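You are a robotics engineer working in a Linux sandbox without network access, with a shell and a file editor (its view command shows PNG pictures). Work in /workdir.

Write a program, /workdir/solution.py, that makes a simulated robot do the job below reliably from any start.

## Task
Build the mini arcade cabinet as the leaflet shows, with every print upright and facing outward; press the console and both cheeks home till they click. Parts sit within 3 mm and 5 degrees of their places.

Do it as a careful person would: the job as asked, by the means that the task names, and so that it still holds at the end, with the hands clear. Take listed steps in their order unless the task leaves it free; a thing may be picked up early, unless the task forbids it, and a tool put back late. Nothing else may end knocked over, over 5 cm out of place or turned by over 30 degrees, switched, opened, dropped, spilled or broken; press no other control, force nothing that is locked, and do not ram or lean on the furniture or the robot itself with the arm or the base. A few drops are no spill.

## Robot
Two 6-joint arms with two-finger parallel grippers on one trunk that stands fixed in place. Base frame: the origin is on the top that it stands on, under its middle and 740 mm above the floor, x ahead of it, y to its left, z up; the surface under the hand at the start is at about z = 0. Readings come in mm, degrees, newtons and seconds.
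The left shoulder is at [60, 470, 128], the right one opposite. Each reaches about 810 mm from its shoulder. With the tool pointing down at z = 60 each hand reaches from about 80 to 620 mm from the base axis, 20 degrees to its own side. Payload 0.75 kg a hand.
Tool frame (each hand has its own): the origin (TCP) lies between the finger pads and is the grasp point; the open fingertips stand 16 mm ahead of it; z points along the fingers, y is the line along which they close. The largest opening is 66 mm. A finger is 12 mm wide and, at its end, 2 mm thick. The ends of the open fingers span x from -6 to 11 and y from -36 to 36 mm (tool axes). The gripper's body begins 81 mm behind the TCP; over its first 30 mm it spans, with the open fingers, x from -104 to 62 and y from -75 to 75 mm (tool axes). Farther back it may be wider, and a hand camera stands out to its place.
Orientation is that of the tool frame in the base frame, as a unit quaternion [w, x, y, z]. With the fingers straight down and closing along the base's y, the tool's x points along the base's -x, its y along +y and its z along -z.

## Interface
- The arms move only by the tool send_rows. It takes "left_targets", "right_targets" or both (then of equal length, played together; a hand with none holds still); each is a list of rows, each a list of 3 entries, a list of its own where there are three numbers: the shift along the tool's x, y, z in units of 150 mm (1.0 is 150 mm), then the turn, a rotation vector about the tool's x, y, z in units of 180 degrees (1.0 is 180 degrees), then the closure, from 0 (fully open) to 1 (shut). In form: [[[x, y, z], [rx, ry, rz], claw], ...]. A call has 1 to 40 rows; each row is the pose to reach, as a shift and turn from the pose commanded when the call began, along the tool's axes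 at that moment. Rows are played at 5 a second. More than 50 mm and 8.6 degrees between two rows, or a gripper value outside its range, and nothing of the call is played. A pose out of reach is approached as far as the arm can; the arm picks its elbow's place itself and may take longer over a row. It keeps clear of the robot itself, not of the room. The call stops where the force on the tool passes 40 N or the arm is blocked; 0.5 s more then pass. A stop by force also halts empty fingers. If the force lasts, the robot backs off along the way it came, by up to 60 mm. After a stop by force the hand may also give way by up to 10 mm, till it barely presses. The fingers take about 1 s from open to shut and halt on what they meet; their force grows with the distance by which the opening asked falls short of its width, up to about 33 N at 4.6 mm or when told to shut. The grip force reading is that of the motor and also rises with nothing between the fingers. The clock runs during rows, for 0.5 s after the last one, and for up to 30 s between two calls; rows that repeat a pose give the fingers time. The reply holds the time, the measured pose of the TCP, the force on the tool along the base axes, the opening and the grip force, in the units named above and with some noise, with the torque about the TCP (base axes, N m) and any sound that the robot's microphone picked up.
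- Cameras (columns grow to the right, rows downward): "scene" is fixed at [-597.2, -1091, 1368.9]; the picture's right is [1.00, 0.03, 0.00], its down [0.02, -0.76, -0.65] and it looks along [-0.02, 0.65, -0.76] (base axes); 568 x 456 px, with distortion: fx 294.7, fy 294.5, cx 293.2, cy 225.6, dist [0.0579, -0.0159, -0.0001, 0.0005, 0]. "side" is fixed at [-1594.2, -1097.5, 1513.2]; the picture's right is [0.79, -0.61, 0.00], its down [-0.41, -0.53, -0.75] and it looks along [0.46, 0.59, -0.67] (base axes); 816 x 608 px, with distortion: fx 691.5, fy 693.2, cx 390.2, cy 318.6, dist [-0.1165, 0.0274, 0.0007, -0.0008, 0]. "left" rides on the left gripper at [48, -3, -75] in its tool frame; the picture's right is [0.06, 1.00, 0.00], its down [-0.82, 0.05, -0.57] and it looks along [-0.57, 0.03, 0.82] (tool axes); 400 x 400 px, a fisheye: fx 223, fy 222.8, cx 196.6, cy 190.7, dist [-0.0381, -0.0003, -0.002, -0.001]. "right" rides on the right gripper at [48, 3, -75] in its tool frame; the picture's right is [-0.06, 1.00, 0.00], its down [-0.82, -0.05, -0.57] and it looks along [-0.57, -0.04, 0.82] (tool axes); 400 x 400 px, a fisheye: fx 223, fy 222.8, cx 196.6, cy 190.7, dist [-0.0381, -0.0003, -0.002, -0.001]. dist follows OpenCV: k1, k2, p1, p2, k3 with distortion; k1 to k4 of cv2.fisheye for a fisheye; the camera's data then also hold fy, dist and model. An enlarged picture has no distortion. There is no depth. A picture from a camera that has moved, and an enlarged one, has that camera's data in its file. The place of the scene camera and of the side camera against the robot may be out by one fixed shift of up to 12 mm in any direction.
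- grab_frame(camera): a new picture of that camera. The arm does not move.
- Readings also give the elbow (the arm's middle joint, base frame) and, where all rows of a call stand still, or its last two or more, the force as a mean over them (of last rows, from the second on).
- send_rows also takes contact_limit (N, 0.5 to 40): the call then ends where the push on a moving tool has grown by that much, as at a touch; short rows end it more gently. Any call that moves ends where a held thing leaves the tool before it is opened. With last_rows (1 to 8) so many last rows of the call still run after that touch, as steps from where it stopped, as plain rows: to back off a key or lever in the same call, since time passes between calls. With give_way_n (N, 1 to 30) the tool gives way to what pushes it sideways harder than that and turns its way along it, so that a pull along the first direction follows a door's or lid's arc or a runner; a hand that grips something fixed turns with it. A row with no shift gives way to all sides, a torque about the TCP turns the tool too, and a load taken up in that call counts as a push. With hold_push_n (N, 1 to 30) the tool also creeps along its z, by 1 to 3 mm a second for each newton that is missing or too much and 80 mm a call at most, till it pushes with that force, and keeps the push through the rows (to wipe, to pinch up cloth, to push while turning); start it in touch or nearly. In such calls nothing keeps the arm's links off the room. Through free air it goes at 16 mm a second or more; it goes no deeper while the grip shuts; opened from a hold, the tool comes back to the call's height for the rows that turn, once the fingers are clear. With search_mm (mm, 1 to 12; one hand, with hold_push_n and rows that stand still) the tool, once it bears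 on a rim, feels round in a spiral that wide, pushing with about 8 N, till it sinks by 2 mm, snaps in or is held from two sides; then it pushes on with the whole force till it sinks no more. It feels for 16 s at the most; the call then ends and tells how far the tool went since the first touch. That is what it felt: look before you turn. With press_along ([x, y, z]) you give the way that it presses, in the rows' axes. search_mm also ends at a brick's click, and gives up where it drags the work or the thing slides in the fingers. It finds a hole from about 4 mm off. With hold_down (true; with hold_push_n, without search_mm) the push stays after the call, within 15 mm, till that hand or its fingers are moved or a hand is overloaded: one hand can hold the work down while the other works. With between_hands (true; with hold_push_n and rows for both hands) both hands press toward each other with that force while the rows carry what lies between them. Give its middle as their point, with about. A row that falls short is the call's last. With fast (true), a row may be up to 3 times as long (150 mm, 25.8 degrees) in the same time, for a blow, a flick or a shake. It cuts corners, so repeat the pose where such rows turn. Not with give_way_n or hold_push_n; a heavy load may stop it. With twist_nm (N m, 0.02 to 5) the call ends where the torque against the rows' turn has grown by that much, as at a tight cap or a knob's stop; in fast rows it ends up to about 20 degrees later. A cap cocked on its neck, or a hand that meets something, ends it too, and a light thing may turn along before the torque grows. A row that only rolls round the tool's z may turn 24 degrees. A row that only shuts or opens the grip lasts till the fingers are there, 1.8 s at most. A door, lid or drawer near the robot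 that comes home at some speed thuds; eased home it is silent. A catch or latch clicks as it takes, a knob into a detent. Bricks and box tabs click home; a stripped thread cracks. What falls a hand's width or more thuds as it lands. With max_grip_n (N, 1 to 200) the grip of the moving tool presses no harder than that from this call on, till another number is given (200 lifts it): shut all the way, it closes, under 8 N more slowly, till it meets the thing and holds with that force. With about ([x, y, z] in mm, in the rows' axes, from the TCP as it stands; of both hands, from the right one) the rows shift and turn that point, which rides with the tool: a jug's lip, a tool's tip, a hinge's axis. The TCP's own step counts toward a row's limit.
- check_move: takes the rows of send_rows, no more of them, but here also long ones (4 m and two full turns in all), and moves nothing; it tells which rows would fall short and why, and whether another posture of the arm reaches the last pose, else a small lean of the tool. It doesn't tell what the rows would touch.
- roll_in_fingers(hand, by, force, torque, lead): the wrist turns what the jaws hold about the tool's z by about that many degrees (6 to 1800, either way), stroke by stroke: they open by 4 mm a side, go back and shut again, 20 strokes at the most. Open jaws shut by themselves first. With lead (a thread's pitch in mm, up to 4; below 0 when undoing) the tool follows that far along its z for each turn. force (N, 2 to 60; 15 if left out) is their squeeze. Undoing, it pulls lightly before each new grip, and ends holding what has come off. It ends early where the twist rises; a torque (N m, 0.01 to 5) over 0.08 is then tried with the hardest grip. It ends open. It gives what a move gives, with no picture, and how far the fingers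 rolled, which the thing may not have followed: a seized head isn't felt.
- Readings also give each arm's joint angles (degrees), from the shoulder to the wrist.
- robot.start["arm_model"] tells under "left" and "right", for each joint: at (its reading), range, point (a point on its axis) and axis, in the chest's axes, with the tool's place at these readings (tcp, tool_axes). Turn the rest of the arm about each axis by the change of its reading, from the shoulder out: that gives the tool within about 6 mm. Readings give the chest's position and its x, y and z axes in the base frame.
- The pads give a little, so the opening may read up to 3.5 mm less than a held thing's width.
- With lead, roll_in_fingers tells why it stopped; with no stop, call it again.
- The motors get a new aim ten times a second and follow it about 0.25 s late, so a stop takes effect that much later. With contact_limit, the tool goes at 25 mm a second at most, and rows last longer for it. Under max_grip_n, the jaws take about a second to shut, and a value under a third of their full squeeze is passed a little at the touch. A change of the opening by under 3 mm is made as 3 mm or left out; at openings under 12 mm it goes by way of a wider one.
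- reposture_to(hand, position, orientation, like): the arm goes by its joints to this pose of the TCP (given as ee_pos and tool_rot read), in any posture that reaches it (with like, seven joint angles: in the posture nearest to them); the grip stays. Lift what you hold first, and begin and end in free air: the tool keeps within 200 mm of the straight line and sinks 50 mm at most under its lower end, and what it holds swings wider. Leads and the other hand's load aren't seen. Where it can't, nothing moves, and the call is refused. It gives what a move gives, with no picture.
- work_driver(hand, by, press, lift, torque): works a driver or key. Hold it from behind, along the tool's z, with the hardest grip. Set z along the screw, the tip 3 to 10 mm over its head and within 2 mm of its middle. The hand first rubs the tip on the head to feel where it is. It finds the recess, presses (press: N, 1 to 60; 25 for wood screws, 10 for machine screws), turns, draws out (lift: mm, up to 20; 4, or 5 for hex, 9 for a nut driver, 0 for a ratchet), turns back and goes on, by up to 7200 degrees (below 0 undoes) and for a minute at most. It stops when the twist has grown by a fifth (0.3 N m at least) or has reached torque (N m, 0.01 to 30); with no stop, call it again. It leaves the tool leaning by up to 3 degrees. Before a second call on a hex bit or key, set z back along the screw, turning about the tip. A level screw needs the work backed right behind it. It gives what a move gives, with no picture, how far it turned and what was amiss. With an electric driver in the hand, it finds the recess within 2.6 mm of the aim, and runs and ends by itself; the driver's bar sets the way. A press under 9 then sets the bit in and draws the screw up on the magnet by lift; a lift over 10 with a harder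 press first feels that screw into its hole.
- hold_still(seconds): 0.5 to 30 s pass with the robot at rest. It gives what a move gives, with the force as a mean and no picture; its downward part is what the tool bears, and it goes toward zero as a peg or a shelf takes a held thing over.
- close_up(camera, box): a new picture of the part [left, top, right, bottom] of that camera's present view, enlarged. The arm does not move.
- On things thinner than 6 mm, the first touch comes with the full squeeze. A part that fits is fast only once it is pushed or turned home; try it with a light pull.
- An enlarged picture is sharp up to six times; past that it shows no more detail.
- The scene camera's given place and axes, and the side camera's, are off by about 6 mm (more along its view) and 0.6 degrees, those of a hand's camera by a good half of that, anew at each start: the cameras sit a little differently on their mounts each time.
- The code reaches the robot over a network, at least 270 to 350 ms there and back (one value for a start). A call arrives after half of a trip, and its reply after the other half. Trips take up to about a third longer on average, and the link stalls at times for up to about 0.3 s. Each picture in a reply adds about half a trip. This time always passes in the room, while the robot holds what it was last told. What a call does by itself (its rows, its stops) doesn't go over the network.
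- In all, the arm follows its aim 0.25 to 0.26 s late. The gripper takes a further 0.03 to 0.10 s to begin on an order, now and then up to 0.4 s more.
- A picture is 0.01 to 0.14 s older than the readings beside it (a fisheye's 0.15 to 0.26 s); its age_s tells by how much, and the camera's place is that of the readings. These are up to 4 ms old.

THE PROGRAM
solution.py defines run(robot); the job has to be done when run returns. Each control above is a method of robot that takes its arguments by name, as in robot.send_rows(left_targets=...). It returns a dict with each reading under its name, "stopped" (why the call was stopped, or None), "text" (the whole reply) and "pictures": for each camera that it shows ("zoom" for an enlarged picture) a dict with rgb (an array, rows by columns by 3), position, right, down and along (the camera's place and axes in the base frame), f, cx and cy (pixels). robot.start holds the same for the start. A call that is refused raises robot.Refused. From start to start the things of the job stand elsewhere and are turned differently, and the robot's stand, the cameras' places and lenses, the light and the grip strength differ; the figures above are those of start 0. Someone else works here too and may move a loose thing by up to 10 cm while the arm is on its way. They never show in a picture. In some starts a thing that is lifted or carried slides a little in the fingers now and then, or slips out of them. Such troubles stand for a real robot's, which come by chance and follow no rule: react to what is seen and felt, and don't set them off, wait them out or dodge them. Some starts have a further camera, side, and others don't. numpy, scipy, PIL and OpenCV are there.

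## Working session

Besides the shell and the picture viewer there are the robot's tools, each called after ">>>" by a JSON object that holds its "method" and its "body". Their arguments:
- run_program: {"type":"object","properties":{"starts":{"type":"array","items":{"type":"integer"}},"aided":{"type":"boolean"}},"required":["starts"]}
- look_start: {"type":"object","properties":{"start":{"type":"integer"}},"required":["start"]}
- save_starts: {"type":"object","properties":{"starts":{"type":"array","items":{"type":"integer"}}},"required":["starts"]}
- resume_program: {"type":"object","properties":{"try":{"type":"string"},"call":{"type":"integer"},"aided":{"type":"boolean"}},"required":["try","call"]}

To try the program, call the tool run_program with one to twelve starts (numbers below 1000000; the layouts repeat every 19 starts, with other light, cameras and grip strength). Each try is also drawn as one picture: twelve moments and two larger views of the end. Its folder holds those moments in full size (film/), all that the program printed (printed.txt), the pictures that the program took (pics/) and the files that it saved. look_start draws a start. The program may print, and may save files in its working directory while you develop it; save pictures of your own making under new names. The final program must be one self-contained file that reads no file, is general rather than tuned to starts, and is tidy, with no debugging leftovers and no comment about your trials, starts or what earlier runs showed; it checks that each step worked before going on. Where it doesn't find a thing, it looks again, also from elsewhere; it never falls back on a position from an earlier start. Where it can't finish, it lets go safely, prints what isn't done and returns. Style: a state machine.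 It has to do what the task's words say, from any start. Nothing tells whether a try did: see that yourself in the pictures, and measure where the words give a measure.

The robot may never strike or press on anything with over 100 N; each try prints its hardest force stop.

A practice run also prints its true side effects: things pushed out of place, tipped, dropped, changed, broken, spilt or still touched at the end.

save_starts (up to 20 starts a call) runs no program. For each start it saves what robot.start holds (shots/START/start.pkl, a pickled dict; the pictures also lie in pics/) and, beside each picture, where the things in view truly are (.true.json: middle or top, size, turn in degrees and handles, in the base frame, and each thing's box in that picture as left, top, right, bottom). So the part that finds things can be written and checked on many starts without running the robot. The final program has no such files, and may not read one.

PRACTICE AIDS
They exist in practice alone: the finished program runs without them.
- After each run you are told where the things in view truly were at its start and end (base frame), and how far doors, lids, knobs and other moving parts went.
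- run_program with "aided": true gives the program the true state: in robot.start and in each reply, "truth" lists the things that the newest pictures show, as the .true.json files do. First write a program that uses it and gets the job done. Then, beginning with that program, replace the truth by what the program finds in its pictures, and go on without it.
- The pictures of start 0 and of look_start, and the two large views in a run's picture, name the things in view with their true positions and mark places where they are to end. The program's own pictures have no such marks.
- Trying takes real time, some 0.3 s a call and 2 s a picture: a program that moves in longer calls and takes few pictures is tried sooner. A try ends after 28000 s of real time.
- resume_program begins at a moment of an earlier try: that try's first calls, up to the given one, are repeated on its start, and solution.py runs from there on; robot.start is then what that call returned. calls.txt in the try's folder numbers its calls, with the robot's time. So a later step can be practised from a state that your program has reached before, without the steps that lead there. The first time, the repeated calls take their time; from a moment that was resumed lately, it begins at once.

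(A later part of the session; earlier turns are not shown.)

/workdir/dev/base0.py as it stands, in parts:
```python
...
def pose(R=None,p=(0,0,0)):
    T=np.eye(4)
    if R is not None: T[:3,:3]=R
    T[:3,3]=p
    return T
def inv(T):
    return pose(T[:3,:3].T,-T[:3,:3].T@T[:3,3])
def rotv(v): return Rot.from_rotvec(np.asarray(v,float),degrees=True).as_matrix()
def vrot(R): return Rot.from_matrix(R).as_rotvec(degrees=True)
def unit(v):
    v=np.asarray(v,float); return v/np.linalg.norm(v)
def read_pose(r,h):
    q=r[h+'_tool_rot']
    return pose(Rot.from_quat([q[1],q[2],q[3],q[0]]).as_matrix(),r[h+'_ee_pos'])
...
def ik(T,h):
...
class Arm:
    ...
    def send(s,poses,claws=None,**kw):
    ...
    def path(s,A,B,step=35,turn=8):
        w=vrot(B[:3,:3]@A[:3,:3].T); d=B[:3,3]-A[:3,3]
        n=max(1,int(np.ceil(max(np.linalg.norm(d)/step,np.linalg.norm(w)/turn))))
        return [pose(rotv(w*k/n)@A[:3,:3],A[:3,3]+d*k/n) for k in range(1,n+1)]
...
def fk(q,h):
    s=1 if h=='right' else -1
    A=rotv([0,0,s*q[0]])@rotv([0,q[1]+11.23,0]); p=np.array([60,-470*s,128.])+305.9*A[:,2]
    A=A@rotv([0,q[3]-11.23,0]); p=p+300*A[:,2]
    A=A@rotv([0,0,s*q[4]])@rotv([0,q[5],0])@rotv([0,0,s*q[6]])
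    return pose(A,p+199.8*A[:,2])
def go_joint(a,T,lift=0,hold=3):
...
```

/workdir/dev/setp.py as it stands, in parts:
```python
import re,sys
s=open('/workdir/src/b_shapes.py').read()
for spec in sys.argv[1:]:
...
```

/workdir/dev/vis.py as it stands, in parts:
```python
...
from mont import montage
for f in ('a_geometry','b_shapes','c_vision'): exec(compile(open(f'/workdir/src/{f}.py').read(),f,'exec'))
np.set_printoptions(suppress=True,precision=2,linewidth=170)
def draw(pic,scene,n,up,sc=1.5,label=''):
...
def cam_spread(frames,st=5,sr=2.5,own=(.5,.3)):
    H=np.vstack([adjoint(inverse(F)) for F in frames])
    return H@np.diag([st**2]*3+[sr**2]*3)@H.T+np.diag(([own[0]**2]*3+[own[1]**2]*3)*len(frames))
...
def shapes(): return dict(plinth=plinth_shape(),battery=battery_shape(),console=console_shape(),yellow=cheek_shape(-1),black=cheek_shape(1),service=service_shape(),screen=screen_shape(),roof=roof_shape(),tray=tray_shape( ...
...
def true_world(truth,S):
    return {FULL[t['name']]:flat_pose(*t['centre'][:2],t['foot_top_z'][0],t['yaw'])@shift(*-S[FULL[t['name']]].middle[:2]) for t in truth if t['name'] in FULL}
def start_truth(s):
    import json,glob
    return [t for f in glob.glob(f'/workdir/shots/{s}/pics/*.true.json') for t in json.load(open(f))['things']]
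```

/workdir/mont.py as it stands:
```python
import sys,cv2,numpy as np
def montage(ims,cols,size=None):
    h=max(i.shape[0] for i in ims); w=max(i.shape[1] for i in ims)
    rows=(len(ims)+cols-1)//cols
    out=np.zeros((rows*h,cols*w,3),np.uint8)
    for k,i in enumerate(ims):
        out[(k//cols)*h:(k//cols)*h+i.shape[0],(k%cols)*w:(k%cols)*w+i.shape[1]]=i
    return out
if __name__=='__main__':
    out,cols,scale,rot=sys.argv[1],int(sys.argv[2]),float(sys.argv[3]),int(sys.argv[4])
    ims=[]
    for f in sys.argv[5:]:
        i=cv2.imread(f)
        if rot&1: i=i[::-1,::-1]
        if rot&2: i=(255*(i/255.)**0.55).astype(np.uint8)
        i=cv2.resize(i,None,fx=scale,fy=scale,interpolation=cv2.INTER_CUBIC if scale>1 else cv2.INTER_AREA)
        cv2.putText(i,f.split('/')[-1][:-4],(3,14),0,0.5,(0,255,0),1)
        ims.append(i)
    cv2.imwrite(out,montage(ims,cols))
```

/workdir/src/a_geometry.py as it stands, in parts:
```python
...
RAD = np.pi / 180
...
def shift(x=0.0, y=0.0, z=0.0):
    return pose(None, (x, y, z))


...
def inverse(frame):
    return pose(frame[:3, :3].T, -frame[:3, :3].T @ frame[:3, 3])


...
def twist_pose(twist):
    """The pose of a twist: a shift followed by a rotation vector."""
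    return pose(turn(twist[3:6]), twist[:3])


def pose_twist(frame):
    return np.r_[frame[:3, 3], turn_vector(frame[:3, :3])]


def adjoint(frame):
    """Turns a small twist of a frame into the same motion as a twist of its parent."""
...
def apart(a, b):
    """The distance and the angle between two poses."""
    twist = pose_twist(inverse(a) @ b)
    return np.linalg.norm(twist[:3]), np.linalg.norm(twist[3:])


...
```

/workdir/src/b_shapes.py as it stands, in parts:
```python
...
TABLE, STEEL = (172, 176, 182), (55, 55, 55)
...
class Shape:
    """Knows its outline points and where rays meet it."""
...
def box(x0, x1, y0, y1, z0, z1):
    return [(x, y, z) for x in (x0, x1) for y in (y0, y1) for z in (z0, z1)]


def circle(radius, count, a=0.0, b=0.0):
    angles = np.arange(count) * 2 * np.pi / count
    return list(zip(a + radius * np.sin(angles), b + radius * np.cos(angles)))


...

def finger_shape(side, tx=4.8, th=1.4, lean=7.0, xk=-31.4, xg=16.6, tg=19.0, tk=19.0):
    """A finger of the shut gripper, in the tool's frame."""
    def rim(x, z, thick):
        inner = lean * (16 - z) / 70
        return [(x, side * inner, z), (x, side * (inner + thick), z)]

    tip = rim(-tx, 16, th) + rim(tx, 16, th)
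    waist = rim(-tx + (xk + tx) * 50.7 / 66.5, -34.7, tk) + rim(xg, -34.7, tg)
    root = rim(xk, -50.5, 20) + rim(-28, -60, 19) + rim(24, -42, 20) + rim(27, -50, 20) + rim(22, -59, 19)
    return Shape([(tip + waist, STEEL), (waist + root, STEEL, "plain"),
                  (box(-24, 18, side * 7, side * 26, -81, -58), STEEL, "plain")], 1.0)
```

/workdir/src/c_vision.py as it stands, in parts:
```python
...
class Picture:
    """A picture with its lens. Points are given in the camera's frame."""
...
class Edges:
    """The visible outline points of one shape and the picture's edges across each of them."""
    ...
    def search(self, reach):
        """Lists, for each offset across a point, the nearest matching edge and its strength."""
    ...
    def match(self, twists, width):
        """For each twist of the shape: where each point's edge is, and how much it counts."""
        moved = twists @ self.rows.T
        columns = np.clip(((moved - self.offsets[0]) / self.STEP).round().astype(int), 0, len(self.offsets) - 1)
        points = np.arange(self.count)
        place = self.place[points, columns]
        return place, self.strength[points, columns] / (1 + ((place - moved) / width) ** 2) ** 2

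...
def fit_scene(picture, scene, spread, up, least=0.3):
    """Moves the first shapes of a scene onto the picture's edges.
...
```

View /workdir/v/a.png

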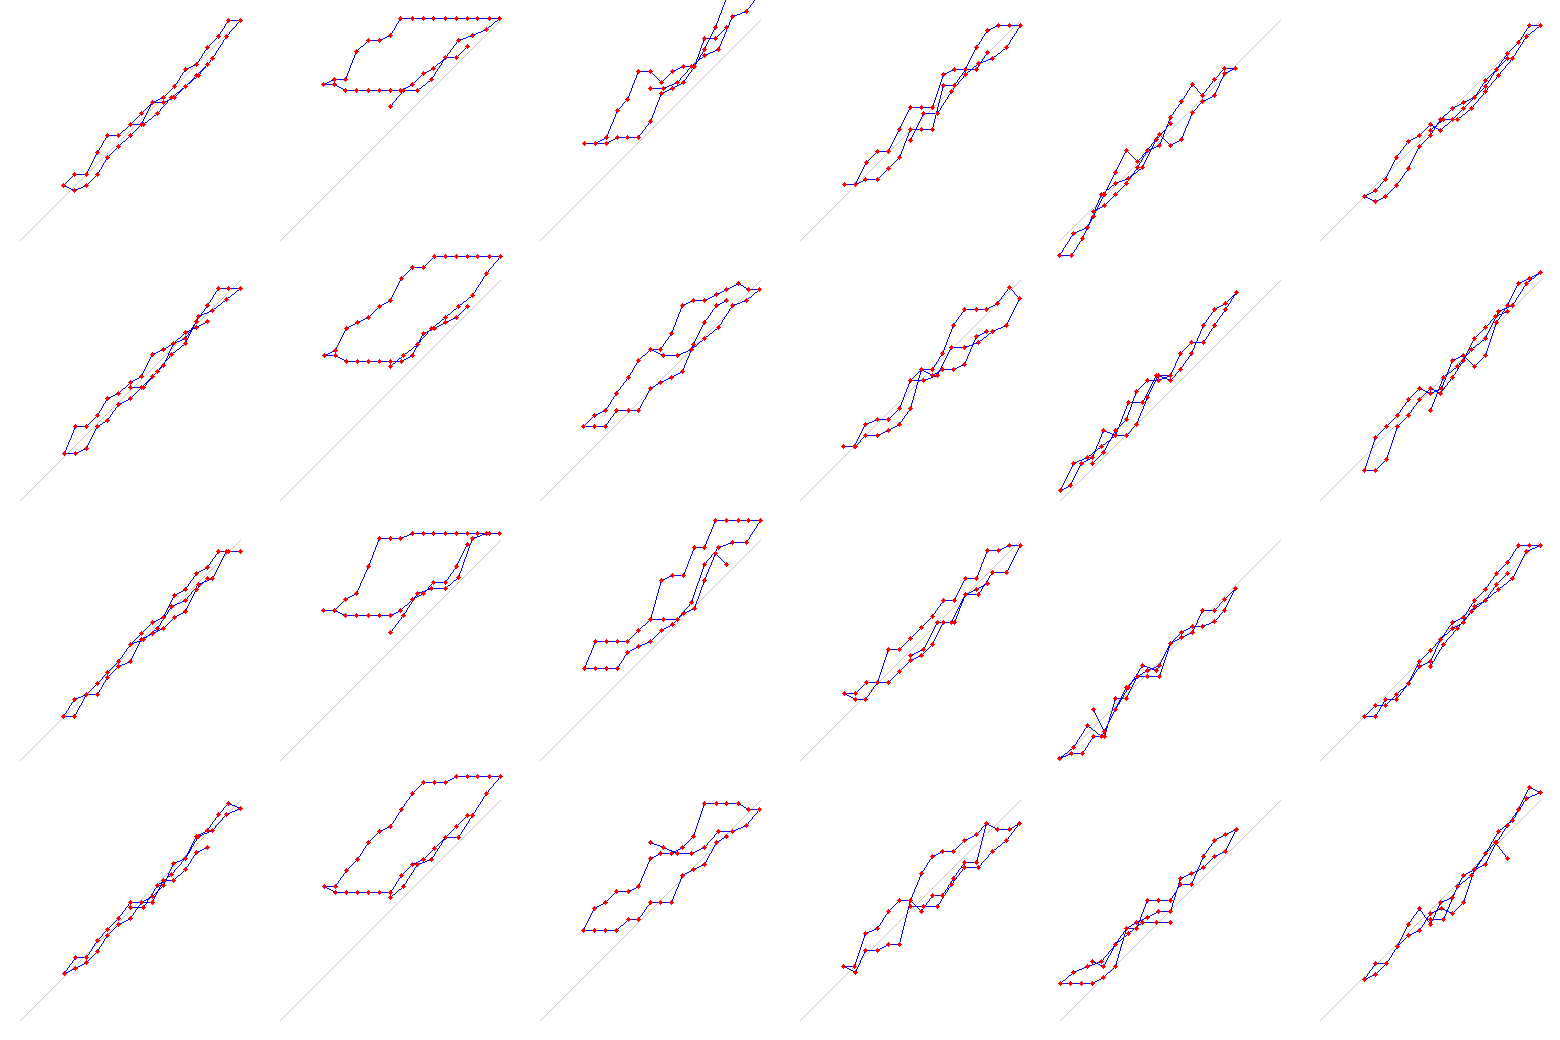

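```bash
cd /workdir && cat > dev/e4.py <<'E'
def run(robot):
    np.set_printoptions(suppress=True,precision=2,linewidth=150)
    L=Arm(robot,'left'); R=Arm(robot,'right'); log=[]
    D=np.diag([-1.,1,-1])
    go_joint(R,pose(D,(330,-380,250)))
    def rec(tag): log.append(dict(tag=tag,cmd=L.cmd.copy(),T=L.T.copy(),r={k:v for k,v in L.last.items() if k!='pictures'}))
    T=pose(rotv([0,0,-74])@D,(220,0,180))
    go_joint(L,pose(T[:3,:3],(280,60,250)))
    q=Rot.from_matrix(T[:3,:3]).as_quat()
    r=robot.reposture_to(hand='left',position=T[:3,3].tolist(),orientation=[q[3],q[0],q[1],q[2]],like=ik(T,'left')[0].tolist())
    L.cmd=T.copy(); L.last=r; L.T=read_pose(r,'left'); rec('same')
    for k in range(12): L.send([T]); rec('same')
    for k in range(4): L.send([T]*8); rec('same')
    rad=unit([160,-470,0]); tan=np.cross([0,0,1],rad); B=T.copy()
    for tag,d in (('tan',tan*.3),('rad',rad*.5)):
        rec(tag)
        for s in [1]*16+[-1]*20: B[:3,3]+=s*d; L.send([B]); rec(tag)
    q0=ik(B,'left')[0]
    for j in (5,4):
        rec(f'j{j}')
        for s in [1]*10+[-1]*12: q0[j]+=s*.1; L.send([fk(q0,'left')]); rec(f'j{j}')
    B=L.cmd.copy()
    for k in range(12):
        C=B.copy(); C[2,3]+=15; L.send([C,C]); L.send(L.path(C,B,3 if k<6 else 1.2)); rec('rep')
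    print(robot.check_move(left_targets=[[[0,0,0],[0,0,0],0]])['text'])
    pickle.dump(log,open('fr.pkl','wb'))
E
cat dev/base0.py dev/e4.py > solution.py
```

```text
(no output)
```

>>> {"method": "run_program", "body": {"starts": [5], "aided": true}}

```text
start 5: the program ran to its end; ended at 195 s after 160 calls; force stops 0; side effects: none; picture: runs/008_start5/film.png
truly, at the start (base frame, mm): cabinet plinth middle [236.0, 5.0, 15.0], turned 18.0 degrees; battery pack middle [204.0, -260.0, 22.0], turned -90.0 degrees; service panel middle [172.0, 200.0, 74.0], turned -90.0 degrees; screen panel middle [128.0, 200.0, 49.0], turned -90.0 degrees; marquee roof middle [134.0, -260.0, 17.0], turned -90.0 degrees; control console middle [272.0, -260.0, 37.0], turned -90.0 degrees; yellow side cheek middle [243.0, 240.0, 80.0], turned -90.0 degrees; black side cheek middle [243.0, 160.0, 80.0], turned -90.0 degrees; mini cabinet leaflet middle [537.0, -47.0, 133.0], turned -82.0 degrees; panel rack middle [200.0, 200.0, 10.0], turned -90.0 degrees; yellow t-shirt middle [349.0, 467.0, 32.0], its own corners (two of the hem, then the upper outer ends) [[344.0, 546.0, 1.0], [353.0, 474.0, 1.0], [251.0, 418.0, 1.0], [426.0, 522.0, 1.0]], the middle of its top edge [327.0, 383.0, 5.0], 20% lying open; cabinet parts tray middle [200.0, -260.0, 6.0], turned -90.0 degrees; yellow filament spool middle [630.0, 501.0, 90.0], turned -105.0 degrees; black filament spool middle [630.0, 505.0, 30.0], turned -65.0 degrees
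truly, at the end (base frame, mm): cabinet plinth middle [236.0, 5.0, 15.0], turned 18.0 degrees; battery pack middle [204.0, -260.0, 22.0], turned -90.0 degrees; service panel middle [172.0, 200.0, 74.0], turned -90.0 degrees; screen panel middle [128.0, 200.0, 49.0], turned -90.0 degrees; marquee roof middle [134.0, -260.0, 17.0], turned -90.0 degrees; control console middle [272.0, -260.0, 37.0], turned -90.0 degrees; yellow side cheek middle [243.0, 240.0, 80.0], turned -90.0 degrees; black side cheek middle [243.0, 160.0, 80.0], turned -90.0 degrees; panel rack middle [200.0, 200.0, 10.0], turned -90.0 degrees; cabinet parts tray middle [200.0, -260.0, 6.0], turned -90.0 degrees; mini cabinet leaflet middle [537.0, -47.0, 133.0], turned -82.0 degrees; mug middle [640.0, -580.0, 48.0], turned -50.0 degrees
every row is in reach
```

```bash
cd /workdir && export OMP_NUM_THREADS=1 OPENBLAS_NUM_THREADS=1; cat > /tmp/fr.py <<'E'
exec(open('dev/base0.py').read())
import glob
log=pickle.load(open('runs/008_start5/fr.pkl','rb'))
rad=unit([160,-470,0]); tan=np.cross([0,0,1],rad); A=np.array([tan,rad,[0,0,1]])
im=np.full((900,len(log)*9+40,3),255,np.uint8); T0=log[0]['cmd']
for k in range(6):
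    for key,col in (('cmd',(150,150,150)),('T',(0,0,255))):
        v=np.array([np.r_[A@(e[key][:3,3]-T0[:3,3]),5*A@vrot(e[key][:3,:3]@T0[:3,:3].T)][k] for e in log])
        p=np.c_[20+9*np.arange(len(v)),k*150+90-v*10].astype(np.int32); cv2.polylines(im,[p],False,col); [cv2.circle(im,tuple(a),2,col,-1) for a in p]
    cv2.putText(im,'tan rad z rtan rrad rz'.split()[k],(0,k*150+40),0,.5,(0,0,0))
last=None
for i,e in enumerate(log):
    if e['tag']!=last: cv2.line(im,(20+9*i,0),(20+9*i,900),(200,200,200)); cv2.putText(im,e['tag'],(24+9*i,12),0,.5,(255,0,0)); last=e['tag']
cv2.imwrite('v/a.png',im)
E
python /tmp/fr.py
```

```text
(no output)
```

View /workdir/v/a.png

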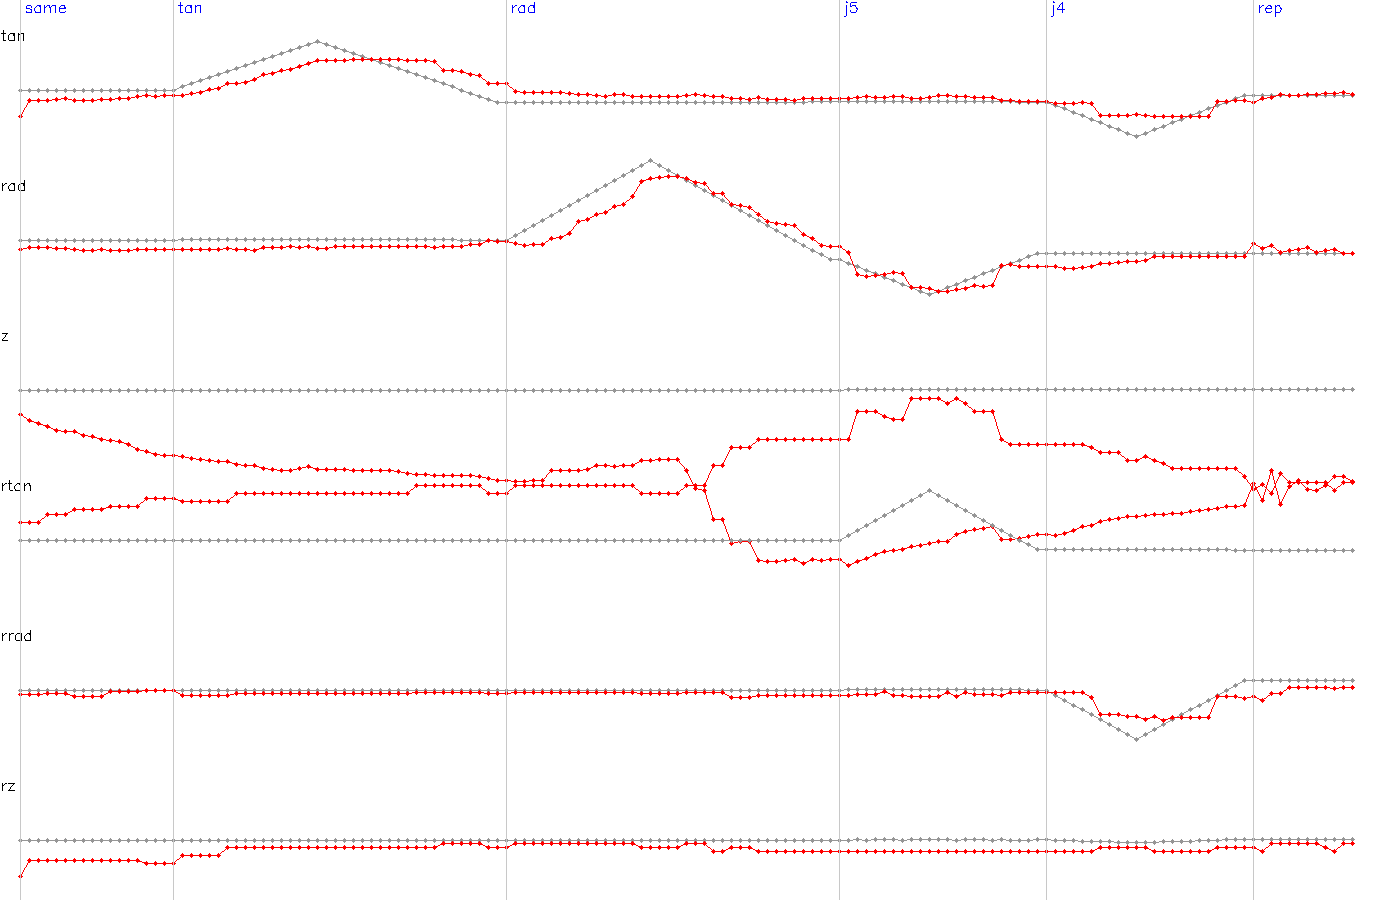

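```bash
cd /workdir
cat > src/d_estimate.py <<'E'
# --------------------------------------------------------------------------
# The arms' kinematics.
# --------------------------------------------------------------------------

UPPER_ARM, FOREARM, HAND_LENGTH = 305.9, 300.0, 199.8
JOINT_AXES = (2, 1, 1, 2, 1, 2)
LINK_LENGTHS = (0, UPPER_ARM, FOREARM, 0, 0, HAND_LENGTH)
JOINT_RANGES = np.array([(-170, 170), (-30, 79), (21, 150), (-165, 165), (14, 122), (-171, 171)])


def link_frames(shoulder, joints):
    """The frame at the end of each link, the tool's last, for one posture or many."""
    joints = np.asarray(joints, float) * RAD
    frames = [shift(*shoulder)]
    for k, (axis, length) in enumerate(zip(JOINT_AXES, LINK_LENGTHS)):
        a, b = (axis + 1) % 3, (axis + 2) % 3
        joint = np.tile(np.eye(4), joints.shape[:-1] + (1, 1))
        joint[..., a, a] = joint[..., b, b] = np.cos(joints[..., k])
        joint[..., b, a] = np.sin(joints[..., k])
        joint[..., a, b] = -joint[..., b, a]
        frames.append(frames[-1] @ joint @ shift(z=length))
    return frames[1:]


def solve_joints(shoulder, tool):
    """The elbow-up posture for one tool pose or many. Out of reach, the elbow comes out straight."""
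    x, y, z = (tool[..., :3, 3] - HAND_LENGTH * tool[..., :3, 2] - shoulder).T
    elbow = np.arccos(np.clip((x * x + y * y + z * z - UPPER_ARM ** 2 - FOREARM ** 2) / (2 * UPPER_ARM * FOREARM), -1, 1))
    lean = np.arctan2(np.hypot(x, y), z) - np.arctan2(FOREARM * np.sin(elbow), UPPER_ARM + FOREARM * np.cos(elbow))
    joints = np.stack([np.arctan2(y, x), lean, elbow] + [0 * x] * 3, -1) / RAD
    wrist = link_frames(shoulder, joints)[2][..., :3, :3].swapaxes(-1, -2) @ tool[..., :3, :3]
    joints[..., 3] = np.arctan2(wrist[..., 1, 2], wrist[..., 0, 2]) / RAD
    joints[..., 4] = np.arccos(np.clip(wrist[..., 2, 2], -1, 1)) / RAD
    joints[..., 5] = np.arctan2(wrist[..., 2, 1], -wrist[..., 2, 0]) / RAD
    return joints


def within_range(joints):
    return ((joints > JOINT_RANGES[:, 0]) & (joints < JOINT_RANGES[:, 1])).all(-1)


# --------------------------------------------------------------------------
# The estimate: one Kalman filter over a tree of frames. It holds the errors
# of the joints and of the camera mounts together with the parts' poses.
# --------------------------------------------------------------------------


def doubt(across, height, tilt, spin):
    """The covariance of a twist from its standard deviations."""
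    return np.diag(np.square([across, across, height, tilt, tilt, spin], dtype=float))


class Frame:
    """A pose in a parent frame (the base frame if there is none), with six unknowns in the filter."""

    def __init__(self, estimate, parent, local, spread, shape=None):
        self.estimate, self.shape = estimate, shape
        self.slot = estimate.add(self)
        self.put(parent, local, spread)

    def put(self, parent, local, spread):
        """Forgets what was known of this frame."""
        self.parent, self.local = parent, local
        self.estimate.spread[self.slot] = self.estimate.spread[:, self.slot] = 0
        self.loosen(spread)

    def loosen(self, spread):
        self.estimate.spread[self.slot, self.slot] += spread

    def fade(self, keep, spread):
        """Lets a passing error decay toward none."""
        self.local = twist_pose(keep * pose_twist(self.local))
        self.estimate.spread[self.slot] *= keep
        self.estimate.spread[:, self.slot] *= keep
        self.loosen((1 - keep ** 2) * spread)

    def attach(self, parent):
        """Lets the frame ride with another parent from where it is now."""
        change = np.eye(len(self.estimate.spread))
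        change[self.slot] = self.gradient_in(parent)
        self.estimate.spread = change @ self.estimate.spread @ change.T
        self.parent, self.local = parent, self.place_in(parent)

    def place(self):
        return self.parent.place() @ self.local if self.parent else self.local

    def place_in(self, other):
        return inverse(other.place()) @ self.place() if other else self.place()

    def gradient(self):
        """How the unknowns move this frame, as a twist of the base frame."""
        rows = self.parent.gradient() if self.parent else np.zeros((6, len(self.estimate.spread)))
        rows[:, self.slot] = adjoint(self.place())
        return rows

    def gradient_in(self, other):
        """How the unknowns move this frame against another, as a twist of its own."""
        return adjoint(inverse(self.place())) @ (self.gradient() - (other.gradient() if other else 0))

    def correct(self, change):
        self.local = self.local @ twist_pose(change)


class Linkage(Frame):
    """The end of an arm. Its unknowns are the offsets of the joints' readings."""

    def __init__(self, estimate, shoulder):
        super().__init__(estimate, shoulder, np.eye(4), np.diag(np.square([0.7, 0.7, 0.7, 2.5, 1.0, 2.5])))
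        self.joints, self.offsets = np.zeros(6), np.zeros(6)

    def read(self, joints):
        self.joints = joints
        self.correct(0)

    def gradient(self):
        rows = self.parent.gradient()
        starts = [np.eye(4)] + link_frames((0, 0, 0), self.joints + self.offsets)
        rows[:, self.slot] = np.transpose([adjoint(self.parent.place() @ start)[:, 3 + axis]
                                           for start, axis in zip(starts, JOINT_AXES)])
        return rows

    def correct(self, change):
        self.offsets = self.offsets + change
        self.local = link_frames((0, 0, 0), self.joints + self.offsets)[-1]


class Estimate:
    SHAPE_ERROR = doubt(0.12, 0.12, 0.12, 0.08)
    NUDGE = doubt(2.0, 1.0, 1.2, 1.5)

    def __init__(self):
        self.frames, self.spread = [], np.zeros((0, 0))

    def add(self, frame):
        self.frames.append(frame)
        self.spread = np.pad(self.spread, (0, 6))
        return slice(len(self.spread) - 6, len(self.spread))

    def scene(self, camera, first=()):
        """All shapes with their poses in a camera's frame, the given ones first."""
        rest = [frame for frame in self.frames if frame.shape and frame not in first]
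        return [(frame.shape, inverse(camera) @ frame.place()) for frame in [*first, *rest]]

    def measure(self, camera, picture, frames):
        """For each frame: its pose in the camera by this picture alone, its covariance and the share of outline found."""
        rows = np.vstack([frame.gradient_in(camera) for frame in frames])
        spread = rows @ self.spread @ rows.T + np.kron(np.eye(len(frames)), self.NUDGE)
        scene = self.scene(camera.place(), frames)
        poses, information, shares = fit_scene(picture, scene, spread, camera.place()[2, :3])
        moves = np.concatenate([pose_twist(inverse(start) @ end) for (_, start), end in zip(scene, poses)])
        held_back = np.linalg.solve(spread, moves).reshape(-1, 6)
        sightings = {}
        for k, frame in enumerate(frames):
            noise = np.linalg.inv(information[6 * k:6 * k + 6, 6 * k:6 * k + 6] + np.eye(6) / 15 ** 2)
            sightings[frame] = Sighting(poses[k], noise @ held_back[k], noise + self.SHAPE_ERROR, shares[k])
        return sightings

    def absorb(self, camera, sightings):
        """Corrects all unknowns by the sightings. A thing that is not where it can be is taken to have moved."""
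        def miss(frame):
            return pose_twist(inverse(frame.place_in(camera)) @ sightings[frame].pose) + sightings[frame].beyond

        for frame, sighting in sightings.items():
            rows = frame.gradient_in(camera)
            if miss(frame) @ np.linalg.solve(rows @ self.spread @ rows.T + sighting.noise, miss(frame)) > 35:
                frame.loosen(self.NUDGE)
        noise = block_diag(*[sighting.noise for sighting in sightings.values()])
        applied = np.zeros(len(self.spread))
        for _ in range(3):
            rows = np.vstack([frame.gradient_in(camera) for frame in sightings])
            gain = np.linalg.solve(rows @ self.spread @ rows.T + noise, rows @ self.spread).T
            change = gain @ (np.concatenate([miss(frame) for frame in sightings]) + rows @ applied) - applied
            applied += change
            for frame in self.frames:
                frame.correct(change[frame.slot])
        self.spread = self.spread - gain @ rows @ self.spread
        self.spread = (self.spread + self.spread.T) / 2


Sighting = namedtuple("Sighting", "pose beyond noise share")


E
sed -i '1,4c from collections import namedtuple\n\nimport cv2\nimport numpy as np\nfrom scipy.linalg import block_diag\nfrom scipy.spatial import ConvexHull\nfrom scipy.spatial.transform import Rotation' src/a_geometry.py
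sed -i "s/for f in ('a_geometry','b_shapes','c_vision'):/import os\nfor f in sorted(x[:-3] for x in os.listdir('\/workdir\/src') if x.endswith('.py')):/" dev/vis.py
cat > /tmp/ekf.py <<'E'
exec(open('/workdir/dev/vis.py').read())
S=shapes(); owns=[]
for s in (5,15,17):
    log=pickle.load(open(f'/workdir/runs/005_start{s}/calib.pkl','rb')); st=pickle.load(open(f'/workdir/shots/{s}/start.pkl','rb'))
    E=Estimate(); A={}; FLEX=doubt(.3,.3,.14,.14)
    for h,y in (('left',470),('right',-470)):
        sh=np.array([60,y,128.]); b=Frame(E,None,shift(*sh),doubt(1,1,.15,.1)); l=Linkage(E,b); t=Frame(E,l,np.eye(4),FLEX)
        q=st[h+'_tool_rot']; T=pose(Rotation.from_quat(q[1:]+q[:1]).as_matrix(),st[h+'_ee_pos'])
        c=Frame(E,t,inverse(T)@Picture(st['pictures'][h]).stated,doubt(2.2,4.5,.3,.3)); A[h]=(sh,l,t,c,c.local.copy(),b)
    W=true_world(start_truth(s),S)
    B={k:Frame(E,None,v,doubt(4,.3,.1,3) if k in('plinth','tray','rack') else doubt(4,2,1,3),S[k]) for k,v in W.items()}
    errs=[];t0=time.time()
    for e in log:
        if e['name']=='own': continue
        sh,l,t,c,_,_=A[e['hand']]; q=solve_joints(sh,e['T']); t.fade(.97*np.exp(-np.linalg.norm(q-l.joints)/30),FLEX); l.read(q)
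        names={'cabinet plinth':['plinth'],'panel rack':['yellow','black','service','rack'],'cabinet parts tray':['console','roof','battery','tray']}[e['name']]
        m=E.measure(c,Picture(e['pic']),[B[n] for n in names]); f=B[names[0]]
        errs.append(np.r_[apart(f.place_in(c),m[f].pose),m[f].share or 0])
        m={f:x for f,x in m.items() if x.share and x.share>.45}
        if m: E.absorb(c,m)
    errs=np.array(errs); print(s,time.time()-t0); print(errs[:12].T, np.median(errs,0), errs[:,2].min())
    for h,(sh,l,t,c,c0,b) in A.items(): print(h,l.offsets,pose_twist(c.local@inverse(c0))[3:],c.local[:3,3]-c0[:3,3],np.sqrt(np.diag(E.spread)[c.slot]),pose_twist(b.local)-np.r_[sh,0,0,0])
    print({k:(B[k].place()[:3,3]-W[k][:3,3]).round(1).tolist() for k in B})
    owns+=[(e['pic'],A[e['hand']][3].local,e['r'][e['hand']+'_width'],Picture(e['pic']).stated[2,:3]) for e in log if e['name']=='own']
pickle.dump(owns,open('/tmp/owns.pkl','wb'))
F={s:finger_shape(s) for s in(-1,1)}; ims=[]
for p,m,w,up in owns[::2]:
    ims.append(draw(Picture(p),[(F[s],inverse(m)@shift(0,s*w/2,0)) for s in F],2,up,1.3))
cv2.imwrite('/workdir/v/a.png',montage(ims,3))
E
export OMP_NUM_THREADS=1 OPENBLAS_NUM_THREADS=1; python /tmp/ekf.py
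```

```text
5 4.844376802444458
[[5.43 2.93 2.71 0.75 1.8  0.2  0.13 0.25 0.32 0.45 0.38 0.49]
 [3.49 0.72 0.83 0.19 0.13 0.2  0.17 0.13 0.11 0.15 0.05 0.11]
 [0.89 0.89 0.81 0.82 0.84 0.85 0.86 0.86 0.86 0.86 0.85 0.85]] [0.52 0.18 0.88] 0.7351646897579237
left [-0.42  0.12  0.24  1.95  0.2   2.22] [-0.06 -0.15  0.05] [ 5.25 -1.95 -8.24] [0.37 0.34 0.31 0.06 0.18 0.24] [ 0.04 -0.22  0.08  0.   -0.2  -0.01]
right [-0.09 -0.13  0.14  1.26 -0.95  1.78] [-0.36 -0.19  0.09] [-0.94 -3.89 -1.14] [0.29 0.21 0.24 0.04 0.17 0.24] [-0.28 -0.49  1.23  0.03  0.08 -0.  ]
{'plinth': [-0.3, 1.6, 0.8], 'battery': [1.7, 1.4, 1.3], 'service': [0.0, 0.4, 0.6], 'screen': [0.0, 0.0, 0.0], 'roof': [1.2, 1.1, 1.6], 'console': [1.3, 1.8, 1.1], 'yellow': [0.1, 1.9, -0.1], 'black': [0.1, 1.3, 0.4], 'rack': [-0.1, 1.0, -0.4], 'tray': [1.3, 1.4, -0.7]}
15 6.685079336166382
[[5.8  3.67 1.37 1.21 0.9  0.82 0.45 0.08 0.41 0.19 0.62 0.41]
 [2.17 0.43 0.47 0.19 0.1  0.16 0.05 0.07 0.13 0.04 0.36 0.18]
 [0.85 0.94 0.94 0.85 0.8  0.91 0.9  0.89 0.88 0.91 0.82 0.86]] [0.6  0.18 0.9 ] 0.5247262427549504
left [-0.86  0.07  0.24  2.65 -0.62  0.79] [-0.18 -0.11  0.01] [-3.64  0.03  1.15] [0.28 0.22 0.25 0.04 0.17 0.24] [-0.11 -0.84  0.97  0.2  -0.17 -0.02]
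right [-0.42  0.2   0.15  1.28 -0.21  1.33] [-0.19  0.09  0.01] [1.54 1.03 0.36] [0.3  0.21 0.25 0.05 0.17 0.24] [ 0.01  0.06  1.42  0.01 -0.22 -0.01]
{'plinth': [0.2, 1.8, 1.1], 'battery': [-0.0, 1.1, 1.3], 'service': [-0.2, -0.3, 0.3], 'screen': [0.0, 0.0, 0.0], 'roof': [0.1, 1.3, 1.6], 'console': [-0.0, 1.2, 0.9], 'yellow': [0.2, 1.6, 1.0], 'black': [0.0, 1.0, 0.8], 'tray': [0.1, 1.3, -0.7], 'rack': [-0.1, 1.4, -0.7]}
17 7.677093029022217
[[6.89 2.33 1.36 1.85 1.77 0.77 0.49 0.2  0.18 0.25 0.53 0.65]
 [2.43 0.32 0.53 0.6  0.13 0.12 0.09 0.07 0.16 0.11 0.17 0.49]
 [0.9  0.85 0.81 0.93 0.89 0.94 0.94 0.94 0.94 0.94 0.87 0.87]] [0.63 0.19 0.9 ] 0.5769283000550804
left [-0.53 -0.15  0.14  1.52  0.26 -1.98] [ 0.23  0.4  -0.02] [ 1.44 -0.1   5.22] [0.34 0.29 0.29 0.05 0.17 0.25] [ 0.48 -0.63  0.43  0.02  0.1  -0.01]
right [ 0.31 -0.41  0.03 -1.08  0.94 -1.46] [-0.04  0.01 -0.03] [-1.8   1.07  0.88] [0.3  0.24 0.23 0.05 0.17 0.24] [ 0.9   0.56  0.6  -0.02  0.32  0.01]
{'plinth': [-1.6, 0.2, 0.8], 'battery': [-2.1, 0.0, 1.5], 'service': [-1.4, 0.1, 0.7], 'screen': [0.0, 0.0, 0.0], 'roof': [-2.3, 0.3, 1.8], 'console': [-2.0, 0.1, 1.5], 'yellow': [-0.9, 0.5, 0.7], 'black': [-1.4, -0.1, 0.8], 'rack': [-1.3, 0.6, -0.7], 'tray': [-2.3, 0.1, -0.2]}
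```

View /workdir/v/a.png

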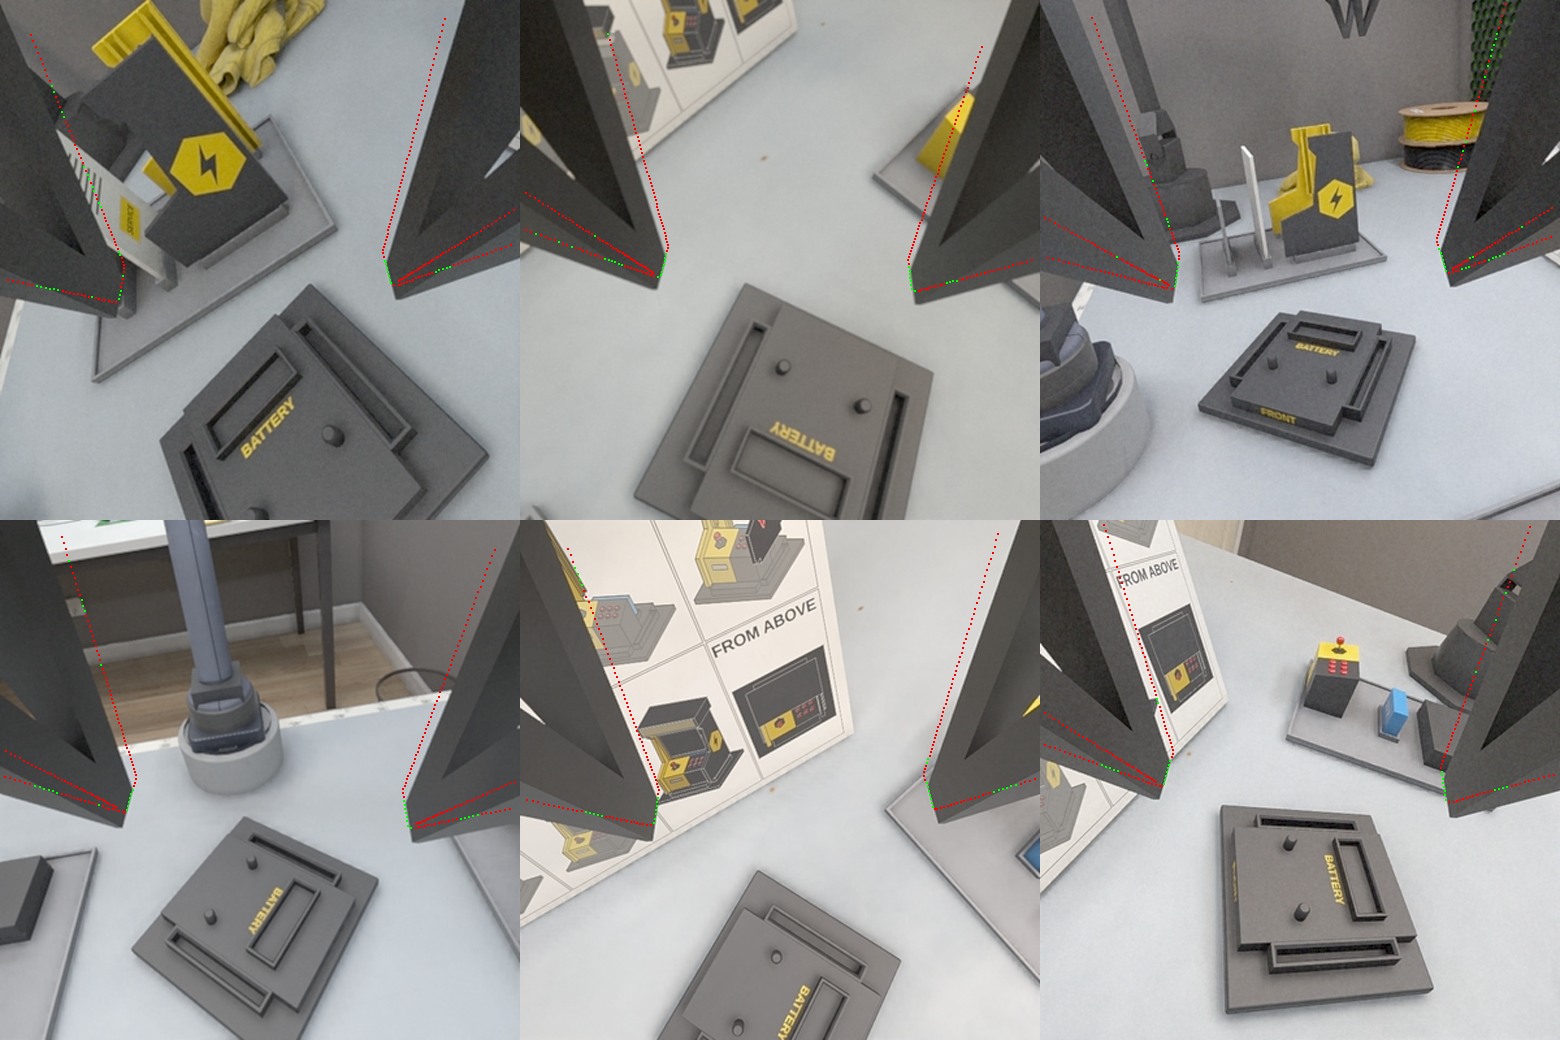

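```bash
cd /workdir && export OMP_NUM_THREADS=1 OPENBLAS_NUM_THREADS=1; python - <<'E'
import re
s=open('src/b_shapes.py').read()
i=s.index('def finger_shape')
s=s[:i]+'''def finger_shape(side, ta=-3.5, tb=6.8, th=1.4, lean=7.0, xk=-22.0, xg=19.0, tg=19.0, gap=0.0):
    """A finger of the shut gripper, in the tool's frame."""
    def rim(x, z, thick):
        inner = gap + lean * (16 - z) / 70
        return [(x, side * inner, z), (x, side * (inner + thick), z)]

    tip = rim(ta, 16, th) + rim(tb, 16, th)
    waist = rim(xk, -34.7, 19) + rim(xg, -34.7, tg)
    root = rim(-29, -50.5, 20) + rim(-26, -60, 19) + rim(25, -42, 20) + rim(28, -50, 20) + rim(23, -59, 19)
    return Shape([(tip + waist, STEEL), (waist + root, STEEL, "plain"),
                  (box(-24, 18, side * 7, side * 26, -81, -58), STEEL, "plain")], 1.0)


'''
open('src/b_shapes.py','w').write(s)
E
sed -i "s/doubt(4,.3,.1,3) if k in('plinth','tray','rack')/doubt(4,.3 if k=='plinth' else 3,.1,3) if k in('plinth','tray','rack')/" /tmp/ekf.py; python /tmp/ekf.py | grep -v '^ *\['
cat > /tmp/fin.py <<'E'
exec(open('/workdir/dev/vis.py').read())
owns=pickle.load(open('/tmp/owns.pkl','rb'))
P=dict(ta=-3.5,tb=6.8,xk=-22.,xg=19.,gap=0.,lean=7.,tg=19.); names=list(P); P0=dict(P)
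for it in range(6):
    A=np.eye(len(P))*.3; b=.3*np.array([P0[n]-P[n] for n in names]); rs=[]
    for side in(-1,1):
        sh=finger_shape(side,**P); D=[]
        for n in names:
            s2=finger_shape(side,**{**P,n:P[n]+.002}); _,j=cKDTree(np.c_[s2.points,abs(s2.ways)*5]).query(np.c_[sh.points,abs(sh.ways)*5])
            d=s2.points[j]-sh.points; d-=sh.ways*(d*sh.ways).sum(1,keepdims=True); d/=.002; d[np.linalg.norm(d,axis=1)>8]=0; D.append(d)
        D=np.array(D)
        for p,m,w,up in owns:
            e=Edges(Picture(p),[(sh,inverse(m)@shift(0,side*w/2,0))],0,up); e.search(14); pl,wt=e.match(np.zeros((1,6)),max(9-2*it,3)); pl,wt=np.where(wt[0]>0,pl[0],0),wt[0]/20*np.isnan(e.sides).any((0,2))
            J=np.einsum('nk,pnk->np',e.rows[:,:3],D[:,e.chosen]); A+=J.T*wt@J; b+=J.T*wt@pl; rs.append(np.sqrt((wt*pl**2).sum()/wt.sum()))
    for n,x in zip(names,np.linalg.solve(A,b)): P[n]+=float(x)
    print(np.mean(rs).round(2),{k:round(v,2) for k,v in P.items()})
F={s:finger_shape(s,**P) for s in(-1,1)}; ims=[]
for p,m,w,up in owns:
    sc=[(F[s],inverse(m)@shift(0,s*w/2,0)) for s in F]
    fr,info,sh=fit_scene(Picture(p),sc,cam_spread([f for _,f in sc],3,.05,(.1,.05)),up)
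    print(np.round(sh,2),pose_twist(inverse(sc[0][1])@fr[0])[:3])
    ims.append(draw(Picture(p),[(F[s],f) for s,f in zip(F,fr)],2,up,1))
cv2.imwrite('/workdir/v/a.png',montage(ims[::3],4))
E
python /tmp/fin.py
```

```text
5 5.497892141342163
left [-0.4   0.09  0.26  1.94  0.17  2.26] [-0.06 -0.12  0.06] [ 5.17 -1.95 -8.12] [0.37 0.34 0.32 0.06 0.18 0.24] [ 0.06 -0.11 -0.32  0.03 -0.18 -0.01]
right [-0.11 -0.18  0.18  1.26 -0.98  1.77] [-0.35 -0.18  0.09] [-0.97 -3.84 -1.01] [0.29 0.21 0.24 0.04 0.17 0.24] [-0.24 -0.43  0.02  0.08  0.1  -0.  ]
{'plinth': [-0.1, 1.8, 0.1], 'battery': [1.7, 1.5, -0.0], 'service': [-0.5, -0.6, -0.0], 'screen': [0.0, 0.0, 0.0], 'roof': [1.3, 1.2, 0.3], 'console': [1.3, 1.9, -0.2], 'yellow': [-0.3, 1.1, -1.5], 'black': [-0.4, 0.6, -0.9], 'rack': [-0.1, 0.9, -2.9], 'tray': [1.4, 1.5, -2.0]}
15 6.757440567016602
left [-0.88  0.01  0.29  2.65 -0.66  0.77] [-0.19 -0.11  0.01] [-3.68 -0.    1.24] [0.28 0.22 0.26 0.04 0.17 0.24] [-0.09 -0.77 -0.26  0.19 -0.11 -0.02]
right [-0.41  0.17  0.18  1.29 -0.23  1.32] [-0.18  0.1   0.01] [1.49 1.04 0.51] [0.3  0.21 0.25 0.05 0.17 0.24] [ 0.02 -0.    0.35  0.03 -0.18 -0.01]
{'plinth': [0.0, 1.8, 0.1], 'battery': [-0.1, 1.1, -0.1], 'service': [-0.2, -0.3, -1.1], 'screen': [0.0, 0.0, 0.0], 'roof': [-0.1, 1.3, 0.3], 'console': [-0.2, 1.2, -0.5], 'yellow': [0.1, 1.6, -0.5], 'black': [0.0, 1.0, -0.7], 'tray': [-0.1, 1.3, -2.2], 'rack': [-0.1, 1.3, -2.4]}
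17 7.567474365234375
left [-0.53 -0.23  0.19  1.5   0.2  -1.97] [ 0.21  0.39 -0.02] [ 1.54 -0.19  5.47] [0.34 0.3  0.3  0.05 0.17 0.25] [ 0.5  -0.57 -0.59  0.03  0.1  -0.01]
right [ 0.32 -0.49  0.05 -1.09  0.92 -1.44] [-0.02  0.01 -0.04] [-1.8   1.18  1.02] [0.3  0.24 0.23 0.05 0.17 0.24] [ 0.82  0.33 -0.12 -0.08  0.34  0.01]
{'plinth': [-1.6, -0.0, 0.1], 'battery': [-3.1, -0.6, 0.3], 'service': [-1.5, -0.2, -0.7], 'screen': [0.0, 0.0, 0.0], 'roof': [-2.3, -0.1, 0.6], 'console': [-2.0, -0.2, 0.3], 'yellow': [-1.0, 0.2, -0.8], 'black': [-1.4, -0.4, -0.5], 'rack': [-1.3, 0.3, -2.0], 'tray': [-2.3, -0.2, -1.7]}
3.26 {'ta': -1.71, 'tb': 7.03, 'xk': -20.59, 'xg': 20.25, 'gap': 0.06, 'lean': 7.08, 'tg': 19.56}
1.44 {'ta': -1.46, 'tb': 7.68, 'xk': -20.09, 'xg': 19.89, 'gap': -0.02, 'lean': 7.14, 'tg': 19.14}
1.0 {'ta': -1.45, 'tb': 8.34, 'xk': -19.96, 'xg': 19.04, 'gap': -0.02, 'lean': 7.09, 'tg': 18.87}
0.6 {'ta': -1.46, 'tb': 8.55, 'xk': -20.11, 'xg': 18.71, 'gap': -0.01, 'lean': 7.17, 'tg': 18.72}
0.56 {'ta': -1.46, 'tb': 8.58, 'xk': -20.12, 'xg': 18.67, 'gap': -0.01, 'lean': 7.18, 'tg': 18.72}
0.56 {'ta': -1.47, 'tb': 8.58, 'xk': -20.11, 'xg': 18.66, 'gap': -0.01, 'lean': 7.17, 'tg': 18.72}
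[0.71 0.88] [ 0.08  0.09 -0.06]
[1.   0.82] [ 0.12  0.11 -0.17]
[0.98 0.77] [ 0.06  0.05 -0.34]
[0.73 0.81] [ 0.03  0.06 -0.18]
[0.73 0.65] [-0.22  0.03  0.23]
[0.72 0.84] [-0.2   0.01  0.2 ]
[0.75 0.81] [ 0.03  0.09 -0.43]
[0.98 0.82] [ 0.05  0.1  -0.48]
[1.   0.99] [-0.11 -0.    0.29]
[0.8  0.86] [-0.11 -0.01  0.27]
[0.68 0.71] [ 0.18 -0.15  0.  ]
[0.81 0.74] [ 0.17 -0.15  0.02]
```

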